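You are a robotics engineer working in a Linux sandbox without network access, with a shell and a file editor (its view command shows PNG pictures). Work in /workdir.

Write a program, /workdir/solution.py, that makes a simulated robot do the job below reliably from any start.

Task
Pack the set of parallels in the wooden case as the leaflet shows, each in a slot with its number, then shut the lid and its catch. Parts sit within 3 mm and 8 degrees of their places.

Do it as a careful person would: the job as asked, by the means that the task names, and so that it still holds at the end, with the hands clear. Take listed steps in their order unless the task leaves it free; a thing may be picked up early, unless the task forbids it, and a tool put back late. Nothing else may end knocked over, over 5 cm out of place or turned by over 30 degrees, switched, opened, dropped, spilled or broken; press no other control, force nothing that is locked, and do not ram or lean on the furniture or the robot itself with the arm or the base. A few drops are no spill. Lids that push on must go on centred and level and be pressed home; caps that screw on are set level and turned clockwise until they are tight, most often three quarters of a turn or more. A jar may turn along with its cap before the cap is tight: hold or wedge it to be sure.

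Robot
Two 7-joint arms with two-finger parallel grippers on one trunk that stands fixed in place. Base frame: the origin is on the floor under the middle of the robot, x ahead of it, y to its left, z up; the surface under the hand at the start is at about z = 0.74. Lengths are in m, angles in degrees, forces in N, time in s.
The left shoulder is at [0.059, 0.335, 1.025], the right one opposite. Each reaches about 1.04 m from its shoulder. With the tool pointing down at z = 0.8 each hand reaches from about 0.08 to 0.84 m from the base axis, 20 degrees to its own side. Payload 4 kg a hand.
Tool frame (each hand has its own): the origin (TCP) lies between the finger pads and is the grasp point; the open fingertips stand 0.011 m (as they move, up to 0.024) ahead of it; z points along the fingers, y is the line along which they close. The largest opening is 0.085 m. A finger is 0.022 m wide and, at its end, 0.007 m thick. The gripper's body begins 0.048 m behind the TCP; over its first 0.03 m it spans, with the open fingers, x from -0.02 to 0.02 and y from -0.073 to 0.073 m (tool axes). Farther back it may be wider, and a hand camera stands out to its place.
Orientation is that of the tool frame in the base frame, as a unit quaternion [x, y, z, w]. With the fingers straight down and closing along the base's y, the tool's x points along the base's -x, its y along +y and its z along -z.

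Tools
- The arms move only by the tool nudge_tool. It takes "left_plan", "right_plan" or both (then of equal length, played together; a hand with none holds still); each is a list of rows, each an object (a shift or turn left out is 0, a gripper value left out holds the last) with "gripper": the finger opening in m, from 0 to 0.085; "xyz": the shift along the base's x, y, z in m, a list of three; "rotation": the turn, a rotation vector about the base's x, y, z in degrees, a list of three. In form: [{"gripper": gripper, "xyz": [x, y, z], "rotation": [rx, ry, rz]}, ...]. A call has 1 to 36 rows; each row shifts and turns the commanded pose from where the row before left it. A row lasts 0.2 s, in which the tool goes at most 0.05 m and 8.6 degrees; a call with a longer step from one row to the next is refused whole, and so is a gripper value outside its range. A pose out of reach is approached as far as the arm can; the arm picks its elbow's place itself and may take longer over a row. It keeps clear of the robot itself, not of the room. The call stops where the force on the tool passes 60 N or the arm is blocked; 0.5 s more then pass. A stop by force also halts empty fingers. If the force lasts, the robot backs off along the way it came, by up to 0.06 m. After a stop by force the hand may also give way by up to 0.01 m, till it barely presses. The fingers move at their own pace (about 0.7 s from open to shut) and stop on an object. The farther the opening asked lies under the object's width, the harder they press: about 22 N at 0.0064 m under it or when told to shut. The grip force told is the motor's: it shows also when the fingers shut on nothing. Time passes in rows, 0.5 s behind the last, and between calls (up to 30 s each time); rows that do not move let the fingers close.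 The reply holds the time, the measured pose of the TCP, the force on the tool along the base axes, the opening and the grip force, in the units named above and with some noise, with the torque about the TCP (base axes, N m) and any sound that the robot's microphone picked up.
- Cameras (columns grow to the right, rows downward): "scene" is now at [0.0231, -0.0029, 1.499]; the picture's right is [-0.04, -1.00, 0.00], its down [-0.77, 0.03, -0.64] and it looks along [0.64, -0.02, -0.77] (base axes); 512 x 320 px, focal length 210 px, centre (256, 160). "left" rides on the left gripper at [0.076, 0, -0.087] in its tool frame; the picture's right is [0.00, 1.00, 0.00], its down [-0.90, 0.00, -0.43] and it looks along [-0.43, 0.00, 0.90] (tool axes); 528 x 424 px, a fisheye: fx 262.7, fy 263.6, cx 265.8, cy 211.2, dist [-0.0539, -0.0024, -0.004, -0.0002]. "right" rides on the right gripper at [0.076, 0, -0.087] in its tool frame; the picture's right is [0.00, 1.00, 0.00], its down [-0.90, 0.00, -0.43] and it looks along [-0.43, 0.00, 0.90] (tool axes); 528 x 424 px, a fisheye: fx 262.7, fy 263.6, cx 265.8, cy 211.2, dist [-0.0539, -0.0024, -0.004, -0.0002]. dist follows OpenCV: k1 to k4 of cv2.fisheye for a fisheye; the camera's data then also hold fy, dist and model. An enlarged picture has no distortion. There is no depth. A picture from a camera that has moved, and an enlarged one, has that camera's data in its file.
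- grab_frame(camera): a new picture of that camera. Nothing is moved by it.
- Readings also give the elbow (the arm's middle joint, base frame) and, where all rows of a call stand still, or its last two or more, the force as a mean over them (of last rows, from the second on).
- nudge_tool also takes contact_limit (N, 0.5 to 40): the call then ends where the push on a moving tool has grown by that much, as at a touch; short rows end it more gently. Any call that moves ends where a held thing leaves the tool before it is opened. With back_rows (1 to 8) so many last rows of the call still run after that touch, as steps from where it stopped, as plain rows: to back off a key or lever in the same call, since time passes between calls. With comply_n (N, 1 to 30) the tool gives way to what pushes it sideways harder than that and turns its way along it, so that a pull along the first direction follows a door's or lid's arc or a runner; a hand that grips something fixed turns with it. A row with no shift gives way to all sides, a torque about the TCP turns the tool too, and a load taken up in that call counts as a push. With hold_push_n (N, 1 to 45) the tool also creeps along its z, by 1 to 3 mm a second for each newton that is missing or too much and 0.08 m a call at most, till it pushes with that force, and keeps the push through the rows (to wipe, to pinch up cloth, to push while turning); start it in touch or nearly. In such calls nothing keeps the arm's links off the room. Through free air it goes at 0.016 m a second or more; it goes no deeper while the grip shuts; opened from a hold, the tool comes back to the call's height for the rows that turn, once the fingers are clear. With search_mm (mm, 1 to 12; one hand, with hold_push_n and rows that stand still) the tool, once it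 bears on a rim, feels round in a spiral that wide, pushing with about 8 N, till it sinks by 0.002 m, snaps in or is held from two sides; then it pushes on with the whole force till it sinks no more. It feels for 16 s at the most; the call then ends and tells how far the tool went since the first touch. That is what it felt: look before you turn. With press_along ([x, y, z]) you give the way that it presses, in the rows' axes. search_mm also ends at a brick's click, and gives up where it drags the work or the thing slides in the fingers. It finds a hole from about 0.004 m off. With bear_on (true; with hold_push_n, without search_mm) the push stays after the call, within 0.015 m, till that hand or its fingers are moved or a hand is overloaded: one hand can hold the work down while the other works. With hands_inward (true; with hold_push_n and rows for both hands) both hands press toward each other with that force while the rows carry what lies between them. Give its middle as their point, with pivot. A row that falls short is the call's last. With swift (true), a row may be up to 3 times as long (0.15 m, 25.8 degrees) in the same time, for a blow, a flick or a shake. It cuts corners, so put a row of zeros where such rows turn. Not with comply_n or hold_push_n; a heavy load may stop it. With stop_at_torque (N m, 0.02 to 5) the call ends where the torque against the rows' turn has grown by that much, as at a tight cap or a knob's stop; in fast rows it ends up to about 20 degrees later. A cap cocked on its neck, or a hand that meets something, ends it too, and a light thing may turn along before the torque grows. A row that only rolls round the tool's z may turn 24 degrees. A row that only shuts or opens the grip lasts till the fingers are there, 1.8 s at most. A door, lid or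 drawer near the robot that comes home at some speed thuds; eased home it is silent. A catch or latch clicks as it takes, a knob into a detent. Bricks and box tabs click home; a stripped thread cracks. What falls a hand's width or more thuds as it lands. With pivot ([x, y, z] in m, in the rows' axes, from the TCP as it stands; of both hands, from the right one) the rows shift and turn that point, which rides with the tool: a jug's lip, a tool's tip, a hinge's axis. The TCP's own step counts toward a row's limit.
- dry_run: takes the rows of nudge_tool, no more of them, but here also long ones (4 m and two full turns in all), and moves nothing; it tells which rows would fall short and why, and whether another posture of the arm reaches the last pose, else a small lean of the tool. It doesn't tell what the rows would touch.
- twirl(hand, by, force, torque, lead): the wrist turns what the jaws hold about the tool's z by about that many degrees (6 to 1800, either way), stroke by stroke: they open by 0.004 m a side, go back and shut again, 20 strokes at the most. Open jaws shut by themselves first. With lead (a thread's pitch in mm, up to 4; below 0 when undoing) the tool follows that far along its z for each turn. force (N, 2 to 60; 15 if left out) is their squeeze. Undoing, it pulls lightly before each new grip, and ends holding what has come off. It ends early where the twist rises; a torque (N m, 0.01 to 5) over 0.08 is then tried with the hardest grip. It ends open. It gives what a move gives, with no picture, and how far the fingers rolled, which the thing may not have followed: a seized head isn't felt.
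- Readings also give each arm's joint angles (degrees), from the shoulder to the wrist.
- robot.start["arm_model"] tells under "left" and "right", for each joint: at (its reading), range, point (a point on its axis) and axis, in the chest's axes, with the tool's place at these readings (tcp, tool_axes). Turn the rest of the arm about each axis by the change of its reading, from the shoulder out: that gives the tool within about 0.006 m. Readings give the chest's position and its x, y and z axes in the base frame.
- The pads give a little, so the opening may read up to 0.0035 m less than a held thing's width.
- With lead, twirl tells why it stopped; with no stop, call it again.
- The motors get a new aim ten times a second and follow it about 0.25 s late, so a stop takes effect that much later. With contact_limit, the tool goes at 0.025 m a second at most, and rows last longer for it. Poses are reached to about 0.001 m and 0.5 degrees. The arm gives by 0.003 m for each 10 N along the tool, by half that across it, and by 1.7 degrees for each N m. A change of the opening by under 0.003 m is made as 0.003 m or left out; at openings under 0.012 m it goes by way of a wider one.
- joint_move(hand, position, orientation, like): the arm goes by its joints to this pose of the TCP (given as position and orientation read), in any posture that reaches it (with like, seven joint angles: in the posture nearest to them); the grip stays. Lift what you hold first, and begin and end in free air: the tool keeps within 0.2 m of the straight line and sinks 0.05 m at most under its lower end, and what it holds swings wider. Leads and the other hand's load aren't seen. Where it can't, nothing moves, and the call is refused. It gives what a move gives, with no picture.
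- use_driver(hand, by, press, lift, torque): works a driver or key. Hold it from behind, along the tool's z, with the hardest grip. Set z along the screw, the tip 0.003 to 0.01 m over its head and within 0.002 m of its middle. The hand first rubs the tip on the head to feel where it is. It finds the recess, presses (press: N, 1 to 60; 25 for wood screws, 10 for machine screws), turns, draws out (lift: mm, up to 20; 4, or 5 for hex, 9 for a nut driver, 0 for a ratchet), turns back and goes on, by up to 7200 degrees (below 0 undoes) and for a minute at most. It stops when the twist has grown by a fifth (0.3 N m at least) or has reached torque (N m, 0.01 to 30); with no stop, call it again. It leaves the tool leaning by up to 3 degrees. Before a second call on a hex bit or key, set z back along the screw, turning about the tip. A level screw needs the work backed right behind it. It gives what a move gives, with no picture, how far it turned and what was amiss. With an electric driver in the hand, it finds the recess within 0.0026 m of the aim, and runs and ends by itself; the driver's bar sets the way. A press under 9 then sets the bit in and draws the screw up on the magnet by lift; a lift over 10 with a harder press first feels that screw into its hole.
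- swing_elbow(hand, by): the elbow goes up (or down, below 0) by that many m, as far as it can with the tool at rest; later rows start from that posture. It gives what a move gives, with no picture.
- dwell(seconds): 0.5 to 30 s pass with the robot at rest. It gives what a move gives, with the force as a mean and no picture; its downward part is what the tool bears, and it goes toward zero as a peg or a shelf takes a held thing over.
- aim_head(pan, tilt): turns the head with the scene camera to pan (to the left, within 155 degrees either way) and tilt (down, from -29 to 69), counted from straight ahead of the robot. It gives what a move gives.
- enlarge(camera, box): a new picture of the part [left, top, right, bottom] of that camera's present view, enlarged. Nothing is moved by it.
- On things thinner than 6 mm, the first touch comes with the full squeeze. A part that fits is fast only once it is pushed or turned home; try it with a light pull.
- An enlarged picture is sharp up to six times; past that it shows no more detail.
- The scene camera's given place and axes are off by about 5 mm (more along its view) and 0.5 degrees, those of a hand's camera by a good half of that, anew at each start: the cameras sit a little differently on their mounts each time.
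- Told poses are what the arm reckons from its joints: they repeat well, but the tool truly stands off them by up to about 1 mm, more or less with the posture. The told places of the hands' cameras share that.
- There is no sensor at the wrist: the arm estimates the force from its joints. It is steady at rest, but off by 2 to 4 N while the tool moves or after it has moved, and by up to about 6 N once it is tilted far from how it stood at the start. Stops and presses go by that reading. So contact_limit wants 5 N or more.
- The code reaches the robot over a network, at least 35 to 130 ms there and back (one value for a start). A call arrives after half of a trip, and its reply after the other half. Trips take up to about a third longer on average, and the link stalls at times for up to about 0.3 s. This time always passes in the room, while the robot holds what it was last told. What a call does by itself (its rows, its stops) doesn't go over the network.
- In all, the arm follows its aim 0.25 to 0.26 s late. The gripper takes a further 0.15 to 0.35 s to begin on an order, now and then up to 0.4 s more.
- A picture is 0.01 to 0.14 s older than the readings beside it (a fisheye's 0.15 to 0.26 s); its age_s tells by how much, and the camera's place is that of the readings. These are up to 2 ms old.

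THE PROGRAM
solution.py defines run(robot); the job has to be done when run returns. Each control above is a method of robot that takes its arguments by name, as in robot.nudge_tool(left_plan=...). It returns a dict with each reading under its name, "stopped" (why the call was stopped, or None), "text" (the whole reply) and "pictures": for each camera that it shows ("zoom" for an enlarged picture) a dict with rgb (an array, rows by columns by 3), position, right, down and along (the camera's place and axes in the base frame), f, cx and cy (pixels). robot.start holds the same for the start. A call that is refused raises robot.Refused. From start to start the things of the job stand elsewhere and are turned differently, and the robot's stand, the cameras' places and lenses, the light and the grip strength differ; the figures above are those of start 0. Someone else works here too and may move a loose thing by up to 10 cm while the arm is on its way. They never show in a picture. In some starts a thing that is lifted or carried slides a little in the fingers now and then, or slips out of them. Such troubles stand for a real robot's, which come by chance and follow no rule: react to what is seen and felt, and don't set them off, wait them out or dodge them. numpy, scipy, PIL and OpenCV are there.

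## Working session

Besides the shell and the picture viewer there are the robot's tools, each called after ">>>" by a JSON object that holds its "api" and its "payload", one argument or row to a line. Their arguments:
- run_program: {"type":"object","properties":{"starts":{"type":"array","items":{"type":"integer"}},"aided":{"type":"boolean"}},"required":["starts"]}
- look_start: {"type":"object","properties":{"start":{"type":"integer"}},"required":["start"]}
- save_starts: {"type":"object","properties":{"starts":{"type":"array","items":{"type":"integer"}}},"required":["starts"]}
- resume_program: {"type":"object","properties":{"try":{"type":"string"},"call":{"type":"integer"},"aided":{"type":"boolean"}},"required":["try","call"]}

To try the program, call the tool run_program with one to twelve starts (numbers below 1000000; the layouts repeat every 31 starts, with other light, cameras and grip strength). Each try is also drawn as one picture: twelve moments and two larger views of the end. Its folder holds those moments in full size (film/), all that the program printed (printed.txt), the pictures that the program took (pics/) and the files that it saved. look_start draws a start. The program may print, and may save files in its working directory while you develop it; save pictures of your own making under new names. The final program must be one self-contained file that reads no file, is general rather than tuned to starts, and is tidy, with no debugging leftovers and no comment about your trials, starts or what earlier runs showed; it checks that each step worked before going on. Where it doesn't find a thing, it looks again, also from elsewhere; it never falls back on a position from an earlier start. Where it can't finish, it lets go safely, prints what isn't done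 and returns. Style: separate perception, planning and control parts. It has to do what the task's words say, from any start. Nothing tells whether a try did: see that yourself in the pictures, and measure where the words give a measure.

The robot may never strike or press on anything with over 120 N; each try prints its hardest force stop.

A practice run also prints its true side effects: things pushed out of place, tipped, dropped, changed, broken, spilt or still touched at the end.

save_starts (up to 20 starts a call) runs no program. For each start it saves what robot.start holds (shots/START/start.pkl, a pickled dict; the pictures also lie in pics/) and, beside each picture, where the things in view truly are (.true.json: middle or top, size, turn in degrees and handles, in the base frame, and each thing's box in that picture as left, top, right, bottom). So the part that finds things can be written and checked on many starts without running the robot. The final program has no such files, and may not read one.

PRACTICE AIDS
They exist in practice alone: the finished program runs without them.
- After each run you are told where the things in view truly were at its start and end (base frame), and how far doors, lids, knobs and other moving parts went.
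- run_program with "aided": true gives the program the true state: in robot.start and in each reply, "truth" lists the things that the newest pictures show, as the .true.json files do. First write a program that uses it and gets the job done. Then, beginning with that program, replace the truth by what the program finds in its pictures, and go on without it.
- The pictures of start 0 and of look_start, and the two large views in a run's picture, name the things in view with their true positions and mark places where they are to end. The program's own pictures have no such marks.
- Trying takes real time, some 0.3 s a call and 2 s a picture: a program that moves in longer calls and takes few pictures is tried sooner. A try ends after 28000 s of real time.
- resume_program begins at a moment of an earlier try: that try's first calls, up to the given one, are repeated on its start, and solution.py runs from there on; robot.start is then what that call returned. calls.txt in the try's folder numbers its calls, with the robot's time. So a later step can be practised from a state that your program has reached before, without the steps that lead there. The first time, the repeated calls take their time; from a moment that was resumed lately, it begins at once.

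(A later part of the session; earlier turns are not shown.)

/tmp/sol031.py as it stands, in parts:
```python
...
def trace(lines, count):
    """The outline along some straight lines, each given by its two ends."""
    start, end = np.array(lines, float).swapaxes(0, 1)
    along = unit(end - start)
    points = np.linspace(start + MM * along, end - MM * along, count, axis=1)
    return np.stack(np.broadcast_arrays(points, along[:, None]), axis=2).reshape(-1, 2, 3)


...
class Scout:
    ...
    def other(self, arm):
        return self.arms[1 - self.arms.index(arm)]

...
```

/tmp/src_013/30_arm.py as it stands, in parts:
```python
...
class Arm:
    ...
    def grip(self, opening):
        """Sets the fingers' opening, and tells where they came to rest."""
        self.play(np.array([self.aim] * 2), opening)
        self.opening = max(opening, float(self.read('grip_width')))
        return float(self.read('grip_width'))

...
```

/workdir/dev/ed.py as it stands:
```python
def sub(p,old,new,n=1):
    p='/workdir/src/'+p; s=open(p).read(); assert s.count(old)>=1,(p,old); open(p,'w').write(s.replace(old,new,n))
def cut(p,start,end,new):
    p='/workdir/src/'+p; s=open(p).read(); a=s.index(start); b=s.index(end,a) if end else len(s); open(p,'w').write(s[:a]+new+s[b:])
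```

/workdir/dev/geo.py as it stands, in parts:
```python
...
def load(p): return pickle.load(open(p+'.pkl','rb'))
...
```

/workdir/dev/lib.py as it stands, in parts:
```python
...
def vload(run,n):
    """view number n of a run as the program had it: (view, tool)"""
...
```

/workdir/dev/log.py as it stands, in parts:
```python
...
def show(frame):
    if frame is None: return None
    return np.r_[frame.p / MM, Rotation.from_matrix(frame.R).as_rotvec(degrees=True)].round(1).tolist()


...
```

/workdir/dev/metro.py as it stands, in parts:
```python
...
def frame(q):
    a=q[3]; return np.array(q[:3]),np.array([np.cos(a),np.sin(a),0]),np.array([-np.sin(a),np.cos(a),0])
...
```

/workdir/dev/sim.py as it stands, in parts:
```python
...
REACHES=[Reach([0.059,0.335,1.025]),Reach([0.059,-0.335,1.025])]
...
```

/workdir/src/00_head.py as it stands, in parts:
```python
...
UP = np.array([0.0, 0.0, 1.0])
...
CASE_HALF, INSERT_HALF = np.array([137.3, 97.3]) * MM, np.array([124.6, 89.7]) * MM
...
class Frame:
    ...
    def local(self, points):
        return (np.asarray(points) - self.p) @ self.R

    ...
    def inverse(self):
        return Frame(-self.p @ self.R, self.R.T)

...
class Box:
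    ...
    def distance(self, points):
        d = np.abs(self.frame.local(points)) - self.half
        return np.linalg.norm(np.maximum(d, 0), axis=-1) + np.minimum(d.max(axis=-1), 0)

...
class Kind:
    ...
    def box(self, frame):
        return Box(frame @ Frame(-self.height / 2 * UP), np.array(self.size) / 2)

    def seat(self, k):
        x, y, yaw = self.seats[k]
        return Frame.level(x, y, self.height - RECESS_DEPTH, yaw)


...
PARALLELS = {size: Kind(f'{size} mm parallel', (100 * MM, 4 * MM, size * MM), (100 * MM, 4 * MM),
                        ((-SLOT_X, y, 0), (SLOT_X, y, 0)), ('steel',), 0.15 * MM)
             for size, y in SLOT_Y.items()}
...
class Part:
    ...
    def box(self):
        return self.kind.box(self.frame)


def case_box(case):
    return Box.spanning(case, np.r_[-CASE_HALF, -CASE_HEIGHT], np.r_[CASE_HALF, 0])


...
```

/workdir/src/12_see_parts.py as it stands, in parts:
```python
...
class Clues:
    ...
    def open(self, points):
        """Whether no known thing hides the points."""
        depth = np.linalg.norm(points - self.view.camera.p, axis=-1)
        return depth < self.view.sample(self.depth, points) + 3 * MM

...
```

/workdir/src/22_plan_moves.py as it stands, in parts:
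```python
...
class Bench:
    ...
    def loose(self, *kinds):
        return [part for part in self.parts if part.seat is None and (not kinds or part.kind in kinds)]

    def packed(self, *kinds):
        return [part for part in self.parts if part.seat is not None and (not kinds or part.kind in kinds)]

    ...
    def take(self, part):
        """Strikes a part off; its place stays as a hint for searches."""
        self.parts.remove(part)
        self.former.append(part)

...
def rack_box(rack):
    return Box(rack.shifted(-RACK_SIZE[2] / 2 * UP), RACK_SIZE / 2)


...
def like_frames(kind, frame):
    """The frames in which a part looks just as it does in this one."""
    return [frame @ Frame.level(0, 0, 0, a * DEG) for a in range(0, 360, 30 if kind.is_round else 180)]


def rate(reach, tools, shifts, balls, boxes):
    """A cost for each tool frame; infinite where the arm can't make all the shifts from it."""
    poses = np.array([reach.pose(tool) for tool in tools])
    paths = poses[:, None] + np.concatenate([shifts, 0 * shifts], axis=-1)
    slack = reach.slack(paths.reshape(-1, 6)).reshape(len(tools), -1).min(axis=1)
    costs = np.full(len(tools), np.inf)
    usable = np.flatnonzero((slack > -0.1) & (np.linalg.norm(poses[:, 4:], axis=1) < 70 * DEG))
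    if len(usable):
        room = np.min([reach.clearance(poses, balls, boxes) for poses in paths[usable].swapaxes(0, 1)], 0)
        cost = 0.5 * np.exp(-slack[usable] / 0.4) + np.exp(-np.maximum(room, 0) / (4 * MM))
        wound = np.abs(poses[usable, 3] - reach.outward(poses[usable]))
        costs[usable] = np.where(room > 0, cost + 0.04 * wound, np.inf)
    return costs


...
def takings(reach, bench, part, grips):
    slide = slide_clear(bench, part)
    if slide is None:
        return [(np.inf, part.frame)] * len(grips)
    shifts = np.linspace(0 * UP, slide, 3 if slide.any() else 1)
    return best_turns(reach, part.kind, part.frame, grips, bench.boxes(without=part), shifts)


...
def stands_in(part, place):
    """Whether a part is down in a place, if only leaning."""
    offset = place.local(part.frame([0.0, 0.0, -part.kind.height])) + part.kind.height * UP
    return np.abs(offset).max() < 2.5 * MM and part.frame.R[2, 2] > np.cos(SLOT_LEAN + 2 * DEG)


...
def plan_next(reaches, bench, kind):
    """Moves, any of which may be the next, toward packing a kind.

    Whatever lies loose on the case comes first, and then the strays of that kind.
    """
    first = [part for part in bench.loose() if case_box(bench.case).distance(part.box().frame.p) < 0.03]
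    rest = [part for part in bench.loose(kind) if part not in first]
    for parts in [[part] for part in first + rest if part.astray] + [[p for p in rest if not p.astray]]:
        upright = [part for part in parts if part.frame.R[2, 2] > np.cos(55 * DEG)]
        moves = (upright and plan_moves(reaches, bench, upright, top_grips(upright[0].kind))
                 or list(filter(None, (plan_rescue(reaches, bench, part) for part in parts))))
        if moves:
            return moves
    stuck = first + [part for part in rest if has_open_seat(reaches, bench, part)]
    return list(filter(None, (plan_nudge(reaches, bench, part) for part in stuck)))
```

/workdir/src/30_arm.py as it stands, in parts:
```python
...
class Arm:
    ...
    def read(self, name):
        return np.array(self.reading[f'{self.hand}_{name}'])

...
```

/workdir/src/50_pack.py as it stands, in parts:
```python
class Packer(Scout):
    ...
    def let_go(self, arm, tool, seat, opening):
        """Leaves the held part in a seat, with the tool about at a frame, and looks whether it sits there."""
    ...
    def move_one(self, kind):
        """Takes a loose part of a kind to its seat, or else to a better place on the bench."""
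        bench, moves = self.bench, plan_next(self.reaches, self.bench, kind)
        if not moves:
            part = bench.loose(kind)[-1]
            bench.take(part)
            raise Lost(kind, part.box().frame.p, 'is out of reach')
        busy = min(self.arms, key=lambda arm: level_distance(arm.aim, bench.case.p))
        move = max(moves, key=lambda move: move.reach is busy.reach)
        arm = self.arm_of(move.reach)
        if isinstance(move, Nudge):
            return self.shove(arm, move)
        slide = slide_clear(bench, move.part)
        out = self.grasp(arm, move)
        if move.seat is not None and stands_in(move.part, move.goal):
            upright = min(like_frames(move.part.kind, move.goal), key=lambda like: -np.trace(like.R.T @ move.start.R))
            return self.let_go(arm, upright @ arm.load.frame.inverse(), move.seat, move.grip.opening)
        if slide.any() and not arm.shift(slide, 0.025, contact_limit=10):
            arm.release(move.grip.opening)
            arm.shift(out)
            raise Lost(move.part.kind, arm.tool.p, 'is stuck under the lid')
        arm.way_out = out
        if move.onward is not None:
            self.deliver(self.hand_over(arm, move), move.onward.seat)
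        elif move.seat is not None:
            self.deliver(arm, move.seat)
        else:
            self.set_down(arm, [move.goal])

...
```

```bash
cd /workdir && cat src/60_close.py; cat dev/log.py; cat dev/lib.py; cat dev/build.sh
```

```text
class Job(Packer):
    """The whole job, with the work on the case itself."""

    def draw_case_near(self):
        """Brings the case within easy reach, taking a new hold if it has not come all the way."""
        for spare in np.array([20, 5, 5, 5]) * MM:
            legs = plan_case_shifts(self.reaches, self.bench, spare)
            move = plan_drag(self.reaches, self.bench, sum(legs)) if legs else None
            log('DRAG', legs, move and move.cost)
            if move is None:
                return
            self.drag_case(move, legs)

    def drag_case(self, move, legs):
        """Slides the case by the seated oilstone, a little at a time, for as long as it is seen to follow."""
        bench, arm, start = self.bench, self.arm_of(move.reach), self.bench.case
        self.grasp(arm, move)
        hold, arm.load, twist = start.inverse() @ arm.tool, None, 0.0
        bench.parts.append(move.part)
        for shift in drag_stages(legs):
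            before, tool = arm.tool.p, start.shifted(shift) @ hold
            free = arm.steer([tool.turned(twist * UP, tool.p)], 0.025, rest=1, contact_limit=25)
            bench.place_case(bench.case.shifted((arm.tool.p - before) * [1, 1, 0]))
            _, found = self.measure_case(arm, move.part.box().points())
            log('  leg', show(start.shifted(shift).inverse() @ bench.case), ((bench.case.local(arm.tool.p) - hold.p) / MM).round(1), round(twist / DEG, 1), arm.read('wrist_force'))
            if not (free and found and np.linalg.norm(bench.case.local(arm.tool.p) - hold.p) < 7 * MM):
                break
            twist = np.clip(twist + 0.6 * wrap(start.yaw - bench.case.yaw), -6 * DEG, 6 * DEG)
        arm.follow([frame_pose(bench.case @ hold, arm.aim[3])], 0.025)
        arm.release(move.grip.opening)
        arm.shift(LIFT * UP)
        self.inspect(arm, move.part)

    def lower_lid(self):
        """Pinches the hasp by its edges, and eases the lid down by it."""
        bench, plan = self.bench, plan_lid(self.reaches, self.bench)
        if plan is None:
            raise Trouble('the lid is out of reach')
        arm, tools = self.arm_of(plan[0]), plan[1]
        back = -35 * MM * tools[0].R[:, 2]
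        arm.travel(arm.reach.pose(tools[0].shifted(back)), bench.boxes(), HASP_GAP, rest=1)
        if not (arm.steer(tools[:1], rest=1, contact_limit=10) and arm.pinch(HASP_WIDTH)):
            arm.release(HASP_GAP)
            arm.shift(back)
            raise Trouble('the hasp did not come between the fingers')
        arm.sweep(tools[1:], contact_limit=20)
        log('  lid', show(tools[-1].inverse() @ arm.tool), arm.read('wrist_force'), arm.read('grip_width'))
        arm.release(HASP_GAP)
        arm.shift(bench.case.R @ np.array([0, -12, 80]) * MM)

    def shut_lid(self):
        bench = self.bench
        for _ in range(3):
            with attempt():
                self.lower_lid()
            if self.see_lid_shut():
                return
            self.find_case_again(self.nearest_arm(bench.case.p))
        raise Trouble('the lid could not be shut')

    def see_lid_shut(self):
        """Looks whether the lid lies on the case, and measures the case by it."""
        bench, top = self.bench, self.bench.case.shifted(LID_DEPTH * UP)
        bench.lid = LID_OPEN
        arm = min(self.arms, key=lambda arm: level_distance(arm.aim, top.p))
        for view in self.close_views(arm, top(1.1 * rectangle(*CASE_HALF)), eyes_over(top.p, 0.28)):
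            case = refine_shut_case(view, bench.case)
            if case is not None:
                bench.lid = 0.0
                bench.place_case(case)
                return True
        return False

    def shut_catch(self):
        """Folds the hasp down with the fingertips, and presses it home till it clicks."""
        for _ in range(3):
            plan = plan_catch(self.reaches, self.bench)
            if plan is None:
                raise Trouble('the catch is out of reach')
            arm, tools = self.arm_of(plan[0]), plan[1]
            arm.travel(arm.reach.pose(tools[0].shifted(20 * MM * UP)), self.bench.boxes(), 0.0, rest=1)
            clicks = arm.clicks
            arm.sweep(tools, contact_limit=15)
            log('  catch', show(tools[-1].inverse() @ arm.tool), arm.read('wrist_force'), arm.clicks - clicks)
            arm.shift(-20 * MM * self.bench.case.R[:, 1])
            arm.shift(80 * MM * UP)
            if arm.clicks > clicks:
                return
            self.see_lid_shut()
        raise Trouble('the catch did not click')

    def pack_tools(self):
        """Packs the oilstone and the oil bottle, and brings the case within reach."""
        if go_straight(self.reaches, self.bench, BOTTLE):
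            with attempt():
                self.pack(BOTTLE)
        for _ in range(3):
            with attempt():
                self.pack(STONE)
                self.draw_case_near()
                return self.pack(BOTTLE)

    def pack_parallels(self):
        """Packs them from the tallest on; a part that can't be had waits till the others are gone."""
        for kind in [*PARALLELS.values(), *ALL_KINDS, *ALL_KINDS]:
            with attempt():
                self.pack(kind)
        left = [kind.name for kind in ALL_KINDS if self.bench.free_seats(kind)]
        if left:
            raise Trouble(f'there is an empty place for: {", ".join(left)}')

    def stand_clear(self):
        self.empty_hands()
        for arm in self.arms:
            self.rest(arm)


def run(robot):
    job = Job(robot)
    log(job=job)
    steps = [('finding the case and the parts', job.survey),
             ('packing the oilstone and the oil bottle', job.pack_tools),
             ('packing the parts', job.pack_parallels),
             ('shutting the lid', job.shut_lid),
             ('shutting the catch', job.shut_catch)]
    try:
        while steps:
            steps[0][1]()
            steps.pop(0)
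    except (Hopeless, Trouble, robot.Refused) as trouble:
        print(f'Stopped: {trouble}. Not done: {"; ".join(name for name, _ in steps)}.')
        log('STOPPED', trouble)
    try:
        if job.bench is not None:
            job.stand_clear()
    except (Trouble, robot.Refused) as trouble:
        print(f'The hands are not at rest: {trouble}.')

import pickle, time
np.set_printoptions(precision=4, suppress=True, linewidth=200, legacy='1.25')
LOG = {'file': open('log.txt', 'w', buffering=1), 'n': -2, 'time': 0.0}


def show(frame):
    if frame is None: return None
    return np.r_[frame.p / MM, Rotation.from_matrix(frame.R).as_rotvec(degrees=True)].round(1).tolist()


def log(*words, picture=None, arm=None, reply=None, plan=None, job=None, **_):
    if job is not None: LOG['job'] = job
    if plan is not None and LOG.get('plans'): words = ('plan', plan)
    if reply is not None:
        LOG['time'] = reply['time_s']
        heard = [l for l in reply['text'].split('\n') if 'heard' in l]
        stop = reply['stopped'] and 'changed by as much' not in reply['stopped']
        if stop or heard or 'out of reach' in reply['text']:
            words = ('!!', arm.hand, reply['stopped'], heard, 'out of reach' in reply['text'] and 'OUT OF REACH', arm.read('joint angles'))
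    if picture is not None:
        LOG['n'] += 1
        meta = {k: v for k, v in picture.items() if k != 'rgb'}
        job = LOG.get('job'); b = job and job.bench
        state = b and dict(case=(b.case.p, b.case.R), top=(b.top.frame.p, b.top.half), racks=[(r.p, r.R) for r in b.racks], lid=b.lid, leaflets=[(l.frame.p, l.frame.R, l.half) for l in b.leaflets],
                           parts=[(p.kind.name, p.frame.p, p.frame.R, p.seat) for p in b.parts])
        load = arm.load and (arm.load.kind.name, arm.load.frame.p, arm.load.frame.R)
        if LOG['n'] > 0:
            pickle.dump((meta, arm.hand, (arm.tool.p, arm.tool.R), (arm.mount.p, arm.mount.R), arm.tint, arm.opening, state, load), open(f'v{LOG["n"]:03d}.pkl', 'wb'))
    if words:
        print(f'{LOG["time"]:6.1f} v{LOG["n"]:03d}', *words, file=LOG['file'])
import sys,json,glob,pickle,cv2,numpy as np
np.set_printoptions(precision=4,suppress=True,linewidth=200)
for f in sorted(glob.glob('/workdir/src/*.py')): exec(compile(open(f).read(),f,'exec'))
def pic(path):
    path=path[:-4] if path.endswith('.png') else path
    d=json.load(open(path+'.json')); d={k:(np.array(v) if isinstance(v,list) else v) for k,v in d.items()}
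    d['rgb']=cv2.imread(path+'.png')[:,:,::-1].copy(); return d
def draw_box(im,view,box,col=(0,0,255),s=1):
    c=np.array(list(itertools.product(*[(-h,h) for h in box.half])))
    for i in range(8):
        for j in range(i):
            if (c[i]!=c[j]).sum()==1:
                u=(view.project(box.frame(np.linspace(c[i],c[j],12)))+0.5)*s-0.5
                cv2.polylines(im,[(u*16).astype(np.int32)],False,col,1,cv2.LINE_AA,4)
def bgr(view,s=1): return cv2.resize(view.rgb[:,:,::-1].copy(),None,fx=s,fy=s,interpolation=cv2.INTER_CUBIC)
def log(*a,**k):
    if 'fit' in k: globals()['DEBUG']=k['fit']
def show(frame):
    return None if frame is None else np.r_[frame.p / MM, Rotation.from_matrix(frame.R).as_rotvec(degrees=True)].round(2).tolist()
def pngs(run): return [f for f in sorted(glob.glob(f'/workdir/runs/{run}/pics/*.png'),key=lambda f:int(f.split('/')[-1].split('_')[0])) if not f.split('/')[-1].startswith('000')]
def vload(run,n):
    """view number n of a run as the program had it: (view, tool)"""
    meta,hand,tool,mount,tint,*more=pickle.load(open(f'/workdir/runs/{run}/v{n:03d}.pkl','rb')); tool=Frame(*tool)
    axes=np.array([meta['right'],meta['down'],meta['along']]).T@CAMERA_AXES.T
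    p={**meta,'rgb':cv2.imread(pngs(run)[n-1])[:,:,::-1].copy(),'position':tool.p+axes@CAMERA_PLACE}
    v=View(p,Frame(*mount),tint,finger_boxes(tool,more[0] if more else 0.085)); v.bench=v.load=None
    if more and more[1]:
        d=more[1]; racks=[Frame(*r) for r in d['racks']]
        v.bench=Bench(Box(Frame(d['top'][0]),d['top'][1]),racks,[Box(Frame(p,R),h) for p,R,h in d.get('leaflets',[])],Frame(*d['case']),[Part(KINDS[k],Frame(p,R),s) for k,p,R,s in d['parts']],d['lid'])
    if more and more[2]: v.load=Part(KINDS[more[2][0]],Frame(*more[2][1:]))
    return v,tool
KINDS={k.name:k for k in (STONE,BOTTLE,*PARALLELS.values())}
def draw_fit(im,view,s=1,k=0):
    outlines,frame,sup=DEBUG; o=outlines[k]; sup=sup[sum(len(x) for x in outlines[:k]):]
    for p,v in zip(view.project(frame(o[:,0])),sup): cv2.circle(im,tuple((((p+.5)*s-.5)*16).astype(int)),24,(0,int(255*min(1,v*2)),int(255*max(0,1-v*2))),-1,cv2.LINE_AA,4)
def run_tint(run,hand):
    v=View(pic(f'/workdir/runs/{run}/pics/000_{hand}')); v.fingers=finger_boxes(v.told@Frame(CAMERA_PLACE,CAMERA_AXES).inverse(),0.085)
    return bench_tint(v)
def vload2(run,n):
    """like vload, with the tint worked out anew"""
    v,tool=vload(run,n); v.hand=pickle.load(open(f'/workdir/runs/{run}/v{n:03d}.pkl','rb'))[1]; v.tint=run_tint(run,v.hand); return v,tool
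#!/bin/bash
# build.sh [extra files...]: joins src/*.py (+ extras) into solution.py
cd /workdir; cat src/*.py "$@" > solution.py; python3 -m py_compile solution.py && wc -l solution.py
python3 dev/names.py
```

```bash
cd /workdir && grep -n "def find_at_seat" -A32 src/12_see_parts.py; cat dev/ed.py dev/sim.py dev/mkresume.py; cat dev/drops.py dev/cfg.py; awk 'length>112 && !/log\(/ {print FILENAME": "FNR": "length}' src/*.py
```

```text
128:def find_at_seat(view, kind, seat, screens):
129-    """The seat if a part shows upright in it; its frame if it leans or is on the rim; else None."""
130-    lying, fits = [(seat, 0.6, 0.0), (seat.shifted(RECESS_DEPTH * UP), 1.5, 0.0)], []
131-    for end in () if kind.is_round else (-1, 1):
132-        foot = seat([end * kind.size[0] / 2, 0.0, -kind.height])
133-        tilted = seat.turned(end * RECESS_DEPTH / kind.size[0] * seat.R[:, 1], foot)
134-        lying.append((tilted.shifted(-end * 3 * MM * seat.R[:, 0]), 2.0, 0.0))
135-        if kind.height * np.tan(SLOT_LEAN) > kind.size[1]:
136-            lying.append((seat.turned(end * SLOT_LEAN * seat.R[:, 0], foot + 3 * MM * UP), 0.6, 0.1))
137-    for frame, along, doubt in lying:
138-        freedom = leeway(along, 0.7, 0.3, 0, 0.1, 0.3)
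139-        fitted, clear = fit_part([view], kind, frame, freedom, screens, RECESS_DEPTH)
140-        fits.append((clear - doubt, seat if frame is seat else fitted))
141-    log('  seated', np.round([fit[0] for fit in fits], 2))
142-    clear, frame = max(fits, key=lambda fit: fit[0])
143-    return frame if clear > 0.38 else None
144-
145-
146-def find_parallels(view, rack):
147-    """For each parallel that stands across a rack, its frame and clearness if of each size."""
148-    kind, step = PARALLELS[34], 0.5 * MM
149-    around = Frame.level(*rack.p[:2], RACK_FLOOR_Z + kind.height, rack.yaw + np.pi / 2)
150-    fine = Patch(around, np.array(kind.top) / 2 + 4 * MM, step)
151-    pattern = np.float32((np.abs(fine.xy) < np.array(kind.top) / 2).all(axis=-1))
152-    places = Patch(around, (12 * MM, RACK_SIZE[0] / 2 + 10 * MM), step)
153-    flat = view.colours(Patch(around, (fine.count + places.count) * step, step).points).mean(axis=-1)
154-    scores = cv2.matchTemplate(flat, cv2.GaussianBlur(pattern, (0, 0), 1.0), cv2.TM_CCOEFF_NORMED)
155-    outline, found = trace(sides(rectangle(*np.array(kind.top) / 2)), 12), []
156-    while scores.max() > 0.45:
157-        _, (column, row) = peak(scores)
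158-        scores[max(int(row) - 20, 0):int(row) + 21] = 0
159-        fits = []
160-        for kind in PARALLELS.values():
def sub(p,old,new,n=1):
    p='/workdir/src/'+p; s=open(p).read(); assert s.count(old)>=1,(p,old); open(p,'w').write(s.replace(old,new,n))
def cut(p,start,end,new):
    p='/workdir/src/'+p; s=open(p).read(); a=s.index(start); b=s.index(end,a) if end else len(s); open(p,'w').write(s[:a]+new+s[b:])
# offline planning on the known layouts
exec(open('/workdir/dev/lib.py').read())
sys.path.insert(0,'/workdir/dev'); from layouts import layout
import time
REACHES=[Reach([0.059,0.335,1.025]),Reach([0.059,-0.335,1.025])]
def bench_of(s):
    cx,cy,yaw,x0,yl,_=layout(s)
    case=Frame.level(cx,cy,INSERT_Z,yaw*DEG)@Frame(np.array([0,0.003,0]))
    top=Box.spanning(Frame(np.zeros(3)),[x0-0.09,yl-0.70,0],[x0+0.51,yl+0.26,2])
    racks=[Frame.level(x0+0.112,y,TABLE_Z+0.015) for y in (yl,yl-0.54)]
    b=Bench(top,racks,[leaflet_box(0.345,Frame.level(x0+0.295,yl-0.085,TABLE_Z))],case)
    for y,order in ((yl,(26,18,38,22,34,46,30,42)),(yl-0.54,(22,30,18,42,26,38,46,34))):
        for k,size in enumerate(order): b.parts.append(Part(PARALLELS[size],Frame.level(x0+0.032*k,y,RACK_FLOOR_Z+size*MM,np.pi/2)))
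    return b
# mkresume.py RUN VIEW: writes dev/state.py (state at that view) and prints the call to resume at
exec(open('/workdir/dev/lib.py').read())
import base64,os
run,n=sys.argv[1],int(sys.argv[2]); s=int(run.split('start')[1])
start=pickle.load(open(f'/workdir/shots/{s%31}/start.pkl','rb'))
arms={}; bench=None
for k in range(n,0,-1):
    f=f'/workdir/runs/{run}/v{k:03d}.pkl'
    if not os.path.exists(f): continue
    meta,hand,tool,mount,tint,opening,state,load,*_=pickle.load(open(f,'rb'))
    arms.setdefault(hand,(mount,tint,load if k==n else None)); bench=bench or state
pics={h:{k:v for k,v in start['pictures'][h].items() if k!='rgb'} for h in ('left','right')}
S=dict(arms=arms,bench=bench,pics=pics,model=start['arm_model'],chest=(start['chest position'],start['chest axes']))
open('/workdir/dev/state.py','w').write(f'''
import base64
STATE = pickle.loads(base64.b64decode({base64.b64encode(pickle.dumps(S))!r}))
KINDS = {{k.name: k for k in (STONE, BOTTLE, *PARALLELS.values())}}
def resumed(robot):
    class P:
        start = {{**robot.start, 'arm_model': STATE['model'], 'chest position': STATE['chest'][0], 'chest axes': STATE['chest'][1],
                 'pictures': {{h: {{**m, 'rgb': np.full((424, 528, 3), (60, 110, 80), np.uint8)}} for h, m in STATE['pics'].items()}}}}
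        Refused = robot.Refused
        def __getattr__(self, name): return getattr(robot, name)
    proxy = P()
    if 'Proxy' in globals(): LOG['robot'] = proxy = Proxy(proxy)
    job = Job(proxy); log(job=job); d = STATE['bench']
    for arm in job.arms:
        mount, arm.tint, load = STATE['arms'][arm.hand]; arm.mount = Frame(*mount)
        arm.load = load and Part(KINDS[load[0]], Frame(*load[1:]))
    job.bench = Bench(Box(Frame(d['top'][0]), d['top'][1]), [Frame(*r) for r in d['racks']], [Box(Frame(p, R), h) for p, R, h in d['leaflets']], Frame(*d['case']), [Part(KINDS[k], Frame(p, R), s) for k, p, R, s in d['parts']], d['lid'])
    return job
''')
calls=[l.split() for l in open(f'/workdir/runs/{run}/calls.txt')]
print('resume',run,'call',int([c for c in calls if c[-1] in ('enlarge','grab_frame')][n-1][0])-1)


# ---- practice harness: lets parts fall at random moments of their carries ----
DROP = {'p': 0.5, 'rows': None, 'rng': None, 'probes': 0, 'kinds': None}


class Proxy:
    def __init__(self, robot):
        self._r, self.truth = robot, []
        self.start, self.Refused = robot.start, robot.Refused

    def __getattr__(self, name):
        def call(**k):
            r = getattr(self._r, name)(**k)
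            if r.get('pictures') and r.get('truth'):
                self.truth = r['truth'] if isinstance(r['truth'], list) else r['truth']['things']
            return r
        return call


def truth_of(kind):
    ts = [t for t in LOG['robot'].truth if abs(sorted(t['size'])[1] - sorted(kind.size)[1]) < 0.0015 and abs(max(t['size']) - max(kind.size)) < 0.004]
    return [(t['centre'], t['yaw'], t['tilt']) for t in ts]


_log = log
def log(*words, found=None, rate=None, **k):
    if rate is not None: DROP.setdefault('rates', []).append(round(float(rate), 2))
    if words and words[0] == 'FOUND':
        kind = next(k for k in ALL_KINDS if k.name == words[1])
        for p in found:
            ts = sorted(truth_of(p.kind), key=lambda t: np.linalg.norm(p.box().frame.p - t[0]))[:1]
            err = ts and np.linalg.norm(p.box().frame.p - ts[0][0]) / MM
            words += (f'[{p.kind.name[:2]} z{p.frame.R[2].round(1).tolist()}' + (f' e{err:.1f}]' if ts else ']'),)
        words += (DROP.pop('rates', ''), 'TRUE', truth_of(kind))
    _log(*words, **k)


_carry = Packer.carry
def carry(self, arm, tool, rest=2):
    rng = DROP['rng']
    if arm.way_out.any() and DROP['armed'] and rng.random() < DROP['p']:
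        DROP['share'] = -1 if rng.random() < 0.22 else rng.random()
    DROP['armed'] = False
    try:
        _carry(self, arm, tool, rest)
    finally:
        DROP['share'] = None
Packer.carry = carry

_grasp = Packer.grasp
def grasp(self, arm, move, in_air=False):
    DROP['armed'] = not move.part.astray or move.part.kind in (STONE, BOTTLE) and move.part.kind not in DROP['done']
    DROP['done'].append(move.part.kind)
    if move.part.astray: log('  astray', 'onward' if move.onward else 'seat' if move.seat is not None else 'relay', in_air, 'width', round(move.grip.width / MM, 1), 'play', move.grip.play, 'tool z', (move.start @ move.grip.tool).R[:, 2].round(2))
    return _grasp(self, arm, move, in_air)
Packer.grasp = grasp

_play = Arm.play
def play(self, poses, opening=None, **options):
    share = DROP.get('share')
    if share is None or self.load is None or (share >= 0 and len(poses) < 6):
        return _play(self, poses, opening, **options)
    DROP['share'] = None
    k = 0 if share < 0 else int(share * (len(poses) - 3))
    poses = np.vstack([poses, poses[-1:], poses[-1:]])[:k + 4]
    if k > 28:
        _play(self, poses[:k - 28]); poses = poses[k - 28:]; k = 28
    part = np.vstack([self.aim, poses]); axes = Rotation.from_matrix(pose_axes(part))
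    rows = [{'xyz': a.tolist(), 'rotation': b.tolist()} for a, b in zip(np.diff(part[:, :3], axis=0), (axes[1:] * axes[:-1].inv()).as_rotvec(degrees=True))]
    rows[k]['gripper'] = min(self.opening + 0.008, 0.085)
    self.reading = self.robot.nudge_tool(**{f'{self.hand}_plan': rows}); self.aim = part[-1]
    log(reply=self.reading, arm=self)
    kind, self.load, self.opening = self.load.kind, None, rows[k]['gripper']
    log('DROP', kind.name, round(share, 2), self.tool.p.round(3), 'case', LOG['job'].bench.case.local(self.tool.p).round(3))
    raise Lost(kind, self.tool.p, 'was let fall')
Arm.play = play


def run(robot):
    LOG['robot'] = robot = Proxy(robot)
    DROP.update(rng=np.random.default_rng(int(abs(robot.start['left_position'][0]) * 1e4) + SEED), done=[], armed=False, probes=PROBES)
    job = Job(robot)
    log(job=job)
    globals()['print'] = lambda *a, **k: __import__('builtins').print(*a, **k) if 'file' in k else None
    job.survey()
    for name, step in [('tools', job.pack_tools)] + [(kind.name, partial(job.pack, kind)) for kind in [*PARALLELS.values(), *ALL_KINDS]]:
        try:
            step()
        except (Trouble, robot.Refused) as trouble:
            log('FAILED', name, trouble)
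            for arm in job.arms:
                if arm.load is not None: arm.release(0.06)
        if LOG['time'] > LIMIT: DROP['p'] = 0
        if LOG['time'] > LIMIT + 500: break
    job.stand_clear()
SEED, PROBES, LIMIT = 2, 0, 900
src/50_pack.py: 209: 118
```

```bash
cd /workdir && export OMP_NUM_THREADS=1 && python3 - <<'E'
exec(open('dev/ed.py').read())
sub('22_plan_moves.py','''    first = [part for part in bench.loose() if case_box(bench.case).distance(part.box().frame.p) < 0.03]
''','''    first = [part for part in bench.loose()
             if np.all(np.abs(bench.case.local(part.box().frame.p)[:2]) < CASE_HALF)]
''')
sub('22_plan_moves.py','''def rate(reach, tools''','''def nearest_like(kind, frame, other):
    return max(like_frames(kind, frame), key=lambda like: np.trace(like.R.T @ other.R))


def rate(reach, tools''')
cut('50_pack.py',"            upright = min(like_frames(move.part.kind","        if slide.any()",'''            tool = nearest_like(move.part.kind, move.goal, move.start) @ arm.load.frame.inverse()
            return self.let_go(arm, tool, move.seat, move.grip.opening)
''')
E
awk 'length>110 && !/log\(/ {print FILENAME": "FNR": "length}' src/*.py
dev/build.sh dev/log.py
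cat > /tmp/t1.py <<'E'
exec(open('/workdir/dev/sim.py').read())
for n in (40,41,42,43,44,45,46,47):
    try: v,_=vload('033_start196',n)
    except Exception as e: print(n,e); continue
    b=v.bench
    rack=[p for p in b.loose() if b.racks and min(rack_box(r).distance(p.frame([0,0,-p.kind.height])) for r in b.racks)<0.001]
    for p in b.loose(): p.astray = p not in rack
    print(n,[(p.kind.name,show(b.case.inverse()@p.frame)) for p in b.loose() if p.astray],[ (p.kind.name[:2],p.seat) for p in b.packed()])
    t=time.time(); ms=plan_next(REACHES,b,PARALLELS[46])
    print('   ',round(time.time()-t,1),[(type(m).__name__,m.part.kind.name,m.part.astray,getattr(m,'seat',None),round(m.cost,2), getattr(m,'goal',None) is not None and stands_in(m.part,m.goal), getattr(m,'onward',None) is not None) for m in ms])
E
python3 /tmp/t1.py; grep -n "v03[6-9]\|v04\|v05" runs/033_start196/log.txt | cut -c1-220
```

```text
2764 solution.py
ATTR? arm shape 1141
40 [] [('oi', 0), ('oi', 0), ('46', 0)]
    0.1 [('Move', '46 mm parallel', False, 1, np.float64(0.98), np.False_, False)]
41 [('46 mm parallel', [-74.5, 71.68, 37.64, 7.0, -0.0, -0.06])] [('oi', 0), ('oi', 0)]
    0.1 [('Move', '46 mm parallel', True, 0, np.float64(-1.13), np.True_, False)]
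42 [] [('oi', 0), ('oi', 0)]
    0.1 [('Move', '46 mm parallel', False, 1, np.float64(0.98), np.False_, False)]
43 [] [('oi', 0), ('oi', 0)]
    0.1 [('Move', '46 mm parallel', False, 1, np.float64(0.98), np.False_, False)]
44 [] [('oi', 0), ('oi', 0)]
    0.1 [('Move', '46 mm parallel', False, 1, np.float64(0.98), np.False_, False)]
45 [] [('oi', 0), ('oi', 0)]
    0.1 [('Move', '46 mm parallel', False, 1, np.float64(0.98), np.False_, False)]
46 [] [('oi', 0), ('oi', 0)]
    0.1 [('Move', '46 mm parallel', False, 1, np.float64(0.98), np.False_, False)]
47 [('46 mm parallel', [66.5, 94.68, 1.96, -89.95, -3.52, 3.52])] [('oi', 0), ('oi', 0)]
    0.5 [('Move', '46 mm parallel', False, 0, np.float64(1.67), np.False_, False)]
62: 276.1 v036 TAKE 46 mm parallel left [0.7, -0.3, -0.1, 0.0, -0.0, -0.0] 0.74 cost 1.02 grip [-8.2, 0.0, 2.5]
63: 279.7 v036   pinch 0.004 [ 3.4 -2.4 -0.4]
64: 286.7 v037   case [-0.2, 0.1, 0.0, 0.0, 0.0, 0.0]
65: 286.7 v037   held [(0.6, [-0.4, 0.0, -0.9, -0.0, -0.0, 0.2]), (0.57, [-0.5, 0.0, -1.2, -0.0, 0.0, 0.2]), (0.46, [-0.3, 0.0, -1.8, -0.0, 1.2, 0.1])]
66: 290.1 v038   case [0.2, 0.6, -0.0, 0.0, 0.0, 0.1]
67: 290.1 v038   held [(0.7, [-0.9, 0.2, 0.9, -0.0, 0.0, 0.0]), (0.62, [-0.4, 0.2, -1.1, -0.0, 0.0, 0.0]), (0.56, [-0.3, 0.2, 0.3, -0.0, 2.2, 0.0])]
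68: 292.1 v038   stage True [0.2, 1.0, 0.1, 0.2, 0.0, 0.4] [1.7 0.1 1. ]
69: 293.3 v038   stage True [0.9, -0.5, -0.3, 0.2, 0.0, -0.2] [ 1.3 -1.   0.5]
70: 295.9 v038   stage True [-1.1, 0.0, 1.2, -0.1, 0.2, -0.2] [-0.7 -1.3  1.6]
71: 297.7 v038   seat [0.2, 0.0, 1.1, -0.1, 0.1, -0.1] [-3.6  4.2 10.8]
72: 303.6 v039   case [0.1, -0.4, 0.0, 0.0, 0.0, -0.0]
73: 303.6 v039   seated [0.32 0.28 0.29 0.2  0.27 0.6 ]
74: 306.2 v040   case [0.0, 0.1, 0.0, 0.0, 0.0, 0.0]
75: 306.2 v040   seated [0.31 0.2  0.28 0.08 0.24 0.6 ]
76: 306.2 v040 TROUBLE the 46 mm parallel does not sit right in its place
77: 318.8 v041 TAKE 46 mm parallel right [-0.9, 0.5, 0.1, -0.0, -0.0, 0.2] 0.71 cost 0.85 grip [-4.2, 0.0, 3.6]
78: 322.4 v041   pinch 0.004 [-0.7 -0.9  0.3]
79: 329.1 v042   case [2.0, -0.8, 0.0, 0.0, 0.0, 0.3]
80: 329.1 v042   held [(0.66, [-0.5, -0.1, -0.1, -0.0, -0.0, 0.1]), (0.61, [-0.8, -0.1, -0.8, -0.0, 0.1, 0.1]), (0.52, [-0.7, -0.0, -1.5, -0.0, 1.5, 0.1])]
81: 331.0 v042 !! right stopped in row 3 (right hand): the held thing left the tool; the commanded pose is now the measured one [] False [ 36.2  43.4   6.2  81.2   4.   48.4 -47. ]
82: 332.4 v042 TROUBLE the 46 mm parallel slipped out of the fingers
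83: 348.9 v046   guess 46 mm parallel 0.54 0.57 [ 0.582 -0.058  0.77 ] [-0.  1. -0.] 0.94 True
84: 348.9 v046   guess 46 mm parallel 0.54 0.57 [ 0.582 -0.058  0.77 ] [0. 1. 0.] 0.94 True
85: 348.9 v046   guess 46 mm parallel 0.38 0.57 [ 0.582 -0.058  0.77 ] [ 0.  1. -0.] 0.94 True
86: 348.9 v046   guess 46 mm parallel 0.37 0.54 [ 0.582 -0.058  0.769] [-0.04  1.    0.03] 0.93 True
87: 348.9 v046   guess 46 mm parallel 0.37 0.53 [ 0.582 -0.058  0.77 ] [-0.  1. -0.] 0.95 True
88: 348.9 v046   guess 46 mm parallel 0.36 0.48 [ 0.582 -0.058  0.771] [-0.    0.99  0.11] 0.93 True
89: 348.9 v046 FOUND 46 mm parallel near [ 0.574  -0.0462] 4 moved []
90: 366.0 v047 TAKE 46 mm parallel right [0.7, 0.1, -0.1, -0.0, 0.0, -0.3] 0.69 cost 0.98 grip [4.2, 0.0, 3.6]
91: 369.7 v047   pinch 0.004 [0.2 0.1 1. ]
92: 387.2 v048   case [0.2, -0.4, -0.0, 0.0, 0.0, -0.0]
93: 387.2 v048   held [(0.53, [-0.1, -0.1, -0.0, -0.0, -0.0, -0.0]), (0.48, [-0.6, -0.1, -0.8, 0.0, 0.2, 0.0]), (0.39, [-0.8, -0.1, -0.9, 0.0, 0.5, 0.0])]
94: 390.7 v049   case [0.1, 0.1, -0.1, 0.0, 0.0, 0.0]
95: 390.7 v049   held [(0.63, [-0.1, -0.1, -0.0, -0.0, -0.0, 0.1]), (0.59, [-0.6, -0.1, -0.8, -0.0, 0.2, 0.0]), (0.49, [-0.6, -0.1, -0.6, -0.0, 0.3, 0.1])]
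96: 392.6 v049   stage True [0.5, -1.1, 1.4, 0.0, -0.2, -0.1] [-2.   0.4  2.3]
97: 393.9 v049   stage True [0.4, -0.7, 1.3, -0.2, -0.3, -0.1] [-1.8  1.6  4.3]
98: 396.5 v049   stage True [-1.3, -0.4, 6.8, -0.0, 1.6, -0.0] [-5.2 -1.4 13.9]
99: 398.1 v049   seat [-0.4, 0.7, 11.7, -0.2, 1.4, -0.1] [-1.5 -1.5  1.3]
100: 404.5 v050   case [-0.2, -0.1, 0.0, 0.0, 0.0, -0.0]
101: 404.5 v050   seated [0.16 0.41 0.22 0.18 0.27 0.07]
102: 407.3 v051   case [-0.1, 0.2, 0.1, 0.0, 0.0, -0.0]
103: 407.3 v051   seated [0.25 0.43 0.21 0.34 0.21 0.09]
104: 407.3 v051 TROUBLE the 46 mm parallel does not sit right in its place
105: 415.6 v052 TAKE 46 mm parallel right [-2.5, 0.8, 0.0, -0.0, 0.0, -0.1] 0.46 cost 0.99 grip [-4.2, 0.0, 3.6]
106: 419.4 v052   pinch 0.004 [ 0.3  0.8 -0.1]
107: 422.4 v053   case [-0.0, -0.1, -0.0, 0.0, 0.0, 0.1]
108: 422.4 v053   held [(0.41, [-0.4, -0.2, 0.1, 0.0, 0.0, 0.0]), (0.36, [-1.2, -0.1, -0.8, 0.0, 0.0, 0.0]), (0.48, [2.7, -0.2, 2.9, 0.0, 0.2, 0.0])]
109: 425.9 v054   case [0.1, 0.2, -0.0, 0.0, 0.0, -0.0]
110: 425.9 v054   held [(0.4, [-0.2, -0.2, 0.0, -0.0, 0.0, 0.0]), (0.36, [-1.9, -0.1, -1.6, -0.0, 0.0, 0.0]), (0.39, [2.2, 0.0, 1.2, -0.0, 1.4, 0.1])]
111: 427.6 v054   stage True [-0.0, -0.0, 0.2, 0.1, -0.4, -0.0] [-2.  -1.1 -0.8]
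112: 428.8 v054   stage True [-0.0, -0.0, -0.3, -0.3, 0.3, -0.2] [-1.5 -0.3 -0.6]
113: 431.4 v054   stage True [1.2, 0.8, 4.5, 0.3, -0.1, 0.1] [-0.9 -1.4  5.6]
114: 433.0 v054   seat [2.2, 0.2, 9.0, 0.4, -0.1, 0.1] [-1.2 -0.6  0.2]
115: 439.4 v055   case [-0.2, -0.3, 0.0, 0.0, 0.0, -0.1]
116: 439.4 v055   seated [0.25 0.48 0.32 0.37 0.24 0.03]
117: 442.2 v056   case [-0.1, 0.3, 0.0, 0.0, 0.0, -0.0]
118: 442.2 v056   seated [ 0.16  0.44  0.3   0.18  0.3  -0.05]
119: 442.2 v056 TROUBLE the 46 mm parallel does not sit right in its place
120: 442.2 v056 TROUBLE the 46 mm parallel could not be packed
121: 452.0 v057 TAKE 42 mm parallel left [1.0, -0.2, -0.2, 0.0, -0.0, 0.1] 0.74 cost 0.7 grip [-8.2, 0.0, 2.5]
122: 455.6 v057   pinch 0.004 [ 2.4 -0.5  1.7]
123: 463.1 v058   case [-1.8, 1.0, -0.0, 0.0, 0.0, -0.2]
124: 463.1 v058   held [(0.66, [-0.3, 0.1, -0.7, -0.0, -0.0, 0.1]), (0.62, [-0.3, 0.1, -0.8, -0.0, 0.0, 0.1]), (0.51, [-0.1, 0.1, -1.3, -0.0, 0.9, 0.0])]
125: 466.0 v059   case [-0.1, -0.1, -0.1, 0.0, 0.0, -0.0]
126: 466.0 v059   held [(0.76, [-0.3, 0.2, -0.6, -0.0, -0.0, 0.0]), (0.73, [-0.2, 0.2, -1.0, -0.0, 0.0, 0.0]), (0.62, [0.0, 0.2, -1.7, -0.0, 1.2, 0.0])]
127: 467.8 v059   stage True [0.4, -0.4, -0.1, -0.4, 0.1, 0.0] [ 2.2 -0.3 -0.5]
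128: 469.1 v059   stage True [-0.6, -0.4, 0.8, 0.1, -0.0, 0.1] [1.3 0.7 2.1]
129: 471.7 v059   stage True [-0.7, 0.1, 0.1, -0.2, 0.2, -0.1] [-1.  -1.7  0.9]
130: 473.5 v059   seat [0.4, 0.3, -0.5, -0.2, 0.2, -0.1] [-5.5  0.9 10.1]
```

```bash
cd /workdir && export OMP_NUM_THREADS=1 && cat >> /tmp/t1.py <<'E'
m=ms[0]; b.take(m.part); b.parts.append(Part(m.part.kind,b.case@m.part.kind.seat(0),0))
t=time.time(); ms=plan_next(REACHES,b,PARALLELS[46])
print('   ',round(time.time()-t,1),[(type(m).__name__,m.part.kind.name,m.part.astray,round(m.cost,2), getattr(m,'on_top',None), b.case.R.T@getattr(m,'shift',UP)) for m in ms])
E
python3 /tmp/t1.py | tail -2
```

```text
    0.4 [('Move', '46 mm parallel', False, 0, np.float64(1.67), np.False_, False)]
    3.7 [('Nudge', '46 mm parallel', True, np.float64(0.32), True, array([ 0.0271, -0.0129,  0.    ]))]
```

>>> {"api": "run_program", "payload": {
  "starts": [174,180,196]
}}

```text
start 174: the program ran to its end; ended at 829 s after 454 calls; force stops 0; side effects: none; picture: runs/036_start174/film.png
truly, at the start (base frame, m): wooden case middle [0.774, -0.021, 0.754], turned 102.0 degrees; steel parallel middle [0.486, 0.245, 0.76], turned -90.0 degrees; steel parallel middle [0.518, 0.245, 0.756], turned -90.0 degrees; steel parallel middle [0.55, 0.245, 0.766], turned -90.0 degrees; steel parallel middle [0.582, 0.245, 0.758], turned -90.0 degrees; steel parallel middle [0.614, 0.245, 0.764], turned -90.0 degrees; steel parallel middle [0.646, 0.245, 0.77], turned -90.0 degrees; steel parallel middle [0.678, 0.245, 0.762], turned -90.0 degrees; steel parallel middle [0.71, 0.245, 0.768], turned -90.0 degrees; steel parallel middle [0.486, -0.295, 0.758], turned -90.0 degrees; steel parallel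 middle [0.518, -0.295, 0.762], turned -90.0 degrees; steel parallel middle [0.55, -0.295, 0.756], turned -90.0 degrees; steel parallel middle [0.582, -0.295, 0.768], turned -90.0 degrees; steel parallel middle [0.614, -0.295, 0.76], turned -90.0 degrees; steel parallel middle [0.646, -0.295, 0.766], turned -90.0 degrees; steel parallel middle [0.678, -0.295, 0.77], turned -90.0 degrees
truly, at the end (base frame, m): wooden case middle [0.63, -0.016, 0.754], turned 103.0 degrees; steel parallel middle [0.642, 0.062, 0.773], turned -77.0 degrees; steel parallel middle [0.685, 0.072, 0.769], turned -77.0 degrees; steel parallel middle [0.578, 0.047, 0.779], turned -77.0 degrees; steel parallel middle [0.664, 0.067, 0.771], turned -77.0 degrees; steel parallel middle [0.6, 0.052, 0.777], turned -77.0 degrees; steel parallel middle [0.57, -0.107, 0.783], turned -77.0 degrees; steel parallel middle [0.621, 0.057, 0.775], turned -77.0 degrees; steel parallel middle [0.557, 0.042, 0.781], turned -77.0 degrees; steel parallel middle [0.698, -0.076, 0.771], turned -77.0 degrees; steel parallel middle [0.655, -0.085, 0.775], turned 103.0 degrees; steel parallel middle [0.719, -0.07, 0.769], turned -77.0 degrees; steel parallel middle [0.536, 0.038, 0.783], turned -77.0 degrees; steel parallel middle [0.634, -0.09, 0.777], turned -77.0 degrees; oil phial middle [0.578, -0.029, 0.782], turned 34.0 degrees; deburring stone middle [0.655, -0.009, 0.77], turned -77.0 degrees

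start 180: the program ran to its end; ended at 877 s after 459 calls; force stops 0; side effects: none; picture: runs/036_start180/film.png
truly, at the start (base frame, m): wooden case middle [0.778, -0.002, 0.754], turned 127.0 degrees; steel parallel middle [0.486, 0.295, 0.76], turned -90.0 degrees; steel parallel middle [0.518, 0.295, 0.756], turned -90.0 degrees; steel parallel middle [0.55, 0.295, 0.766], turned -90.0 degrees; steel parallel middle [0.582, 0.295, 0.758], turned -90.0 degrees; steel parallel middle [0.614, 0.295, 0.764], turned -90.0 degrees; steel parallel middle [0.646, 0.295, 0.77], turned -90.0 degrees; steel parallel middle [0.678, 0.295, 0.762], turned -90.0 degrees; steel parallel middle [0.71, 0.295, 0.768], turned -90.0 degrees; steel parallel middle [0.486, -0.245, 0.758], turned -90.0 degrees; steel parallel middle [0.518, -0.245, 0.762], turned -90.0 degrees; steel parallel middle [0.55, -0.245, 0.756], turned -90.0 degrees; steel parallel middle [0.582, -0.245, 0.768], turned -90.0 degrees; steel parallel middle [0.614, -0.245, 0.76], turned -90.0 degrees; steel parallel middle [0.646, -0.245, 0.766], turned -90.0 degrees; steel parallel middle [0.678, -0.245, 0.77], turned -90.0 degrees
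truly, at the end (base frame, m): wooden case middle [0.58, 0.024, 0.754], turned 127.0 degrees; steel parallel middle [0.561, 0.101, 0.773], turned -53.0 degrees; steel parallel middle [0.685, 0.008, 0.769], turned -53.0 degrees; steel parallel middle [0.508, 0.061, 0.779], turned -53.0 degrees; steel parallel middle [0.667, -0.005, 0.771], turned -53.0 degrees; steel parallel middle [0.525, 0.074, 0.777], turned -53.0 degrees; steel parallel middle [0.473, 0.035, 0.783], turned -53.0 degrees; steel parallel middle [0.543, 0.088, 0.775], turned -53.0 degrees; steel parallel middle [0.49, 0.048, 0.781], turned -53.0 degrees; steel parallel middle [0.578, 0.114, 0.771], turned 127.0 degrees; steel parallel middle [0.632, -0.031, 0.775], turned -53.0 degrees; steel parallel middle [0.596, 0.127, 0.769], turned 127.0 degrees; steel parallel middle [0.579, -0.071, 0.781], turned -53.0 degrees; oil phial middle [0.538, -0.009, 0.782], turned 115.0 degrees; deburring stone middle [0.6, 0.038, 0.77], turned 127.0 degrees; light module middle [0.513, -0.5, 0.761], turned -90.0 degrees
Trouble: the 46 mm parallel slipped out of the fingers.

start 196: the program ran to its end; ended at 1101 s after 484 calls; force stops 0; side effects: none; picture: runs/036_start196/film.png
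truly, at the start (base frame, m): wooden case middle [0.684, -0.003, 0.754], turned 165.0 degrees; steel parallel middle [0.486, 0.295, 0.76], turned -90.0 degrees; steel parallel middle [0.518, 0.295, 0.756], turned -90.0 degrees; steel parallel middle [0.55, 0.295, 0.766], turned -90.0 degrees; steel parallel middle [0.582, 0.295, 0.758], turned -90.0 degrees; steel parallel middle [0.614, 0.295, 0.764], turned -90.0 degrees; steel parallel middle [0.646, 0.295, 0.77], turned -90.0 degrees; steel parallel middle [0.678, 0.295, 0.762], turned -90.0 degrees; steel parallel middle [0.71, 0.295, 0.768], turned -90.0 degrees; steel parallel middle [0.486, -0.245, 0.758], turned -90.0 degrees; steel parallel middle [0.518, -0.245, 0.762], turned -90.0 degrees; steel parallel middle [0.55, -0.245, 0.756], turned -90.0 degrees; steel parallel middle [0.582, -0.245, 0.768], turned -90.0 degrees; steel parallel middle [0.614, -0.245, 0.76], turned -90.0 degrees; steel parallel middle [0.646, -0.245, 0.766], turned -90.0 degrees; steel parallel middle [0.678, -0.245, 0.77], turned -90.0 degrees
truly, at the end (base frame, m): wooden case middle [0.662, -0.003, 0.754], turned 167.0 degrees; steel parallel middle [0.741, 0.01, 0.773], turned -13.0 degrees; steel parallel middle [0.751, 0.053, 0.769], turned -13.0 degrees; steel parallel middle [0.583, -0.021, 0.779], turned -13.0 degrees; steel parallel middle [0.603, 0.065, 0.771], turned 167.0 degrees; steel parallel middle [0.588, 0.001, 0.777], turned -13.0 degrees; steel parallel middle [0.717, -0.097, 0.783], turned -13.0 degrees; steel parallel middle [0.736, -0.011, 0.775], turned -13.0 degrees; steel parallel middle [0.578, -0.042, 0.781], turned -13.0 degrees; deburring stone middle [0.667, 0.021, 0.77], turned 167.0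 degrees; light module middle [0.513, -0.5, 0.761], turned -90.0 degrees; light module middle [0.513, -0.59, 0.761], turned -90.0 degrees; light module middle [0.608, -0.5, 0.761], turned -90.0 degrees; light module middle [0.608, -0.59, 0.761], turned -90.0 degrees; terminal housing middle [0.513, -0.68, 0.761], turned -90.0 degrees; guide bar middle [0.603, 0.609, 0.746], turned 0.0 degrees
Trouble: the 22 mm parallel slipped out of the fingers.
Trouble: the 22 mm parallel slipped out of the fingers.
```

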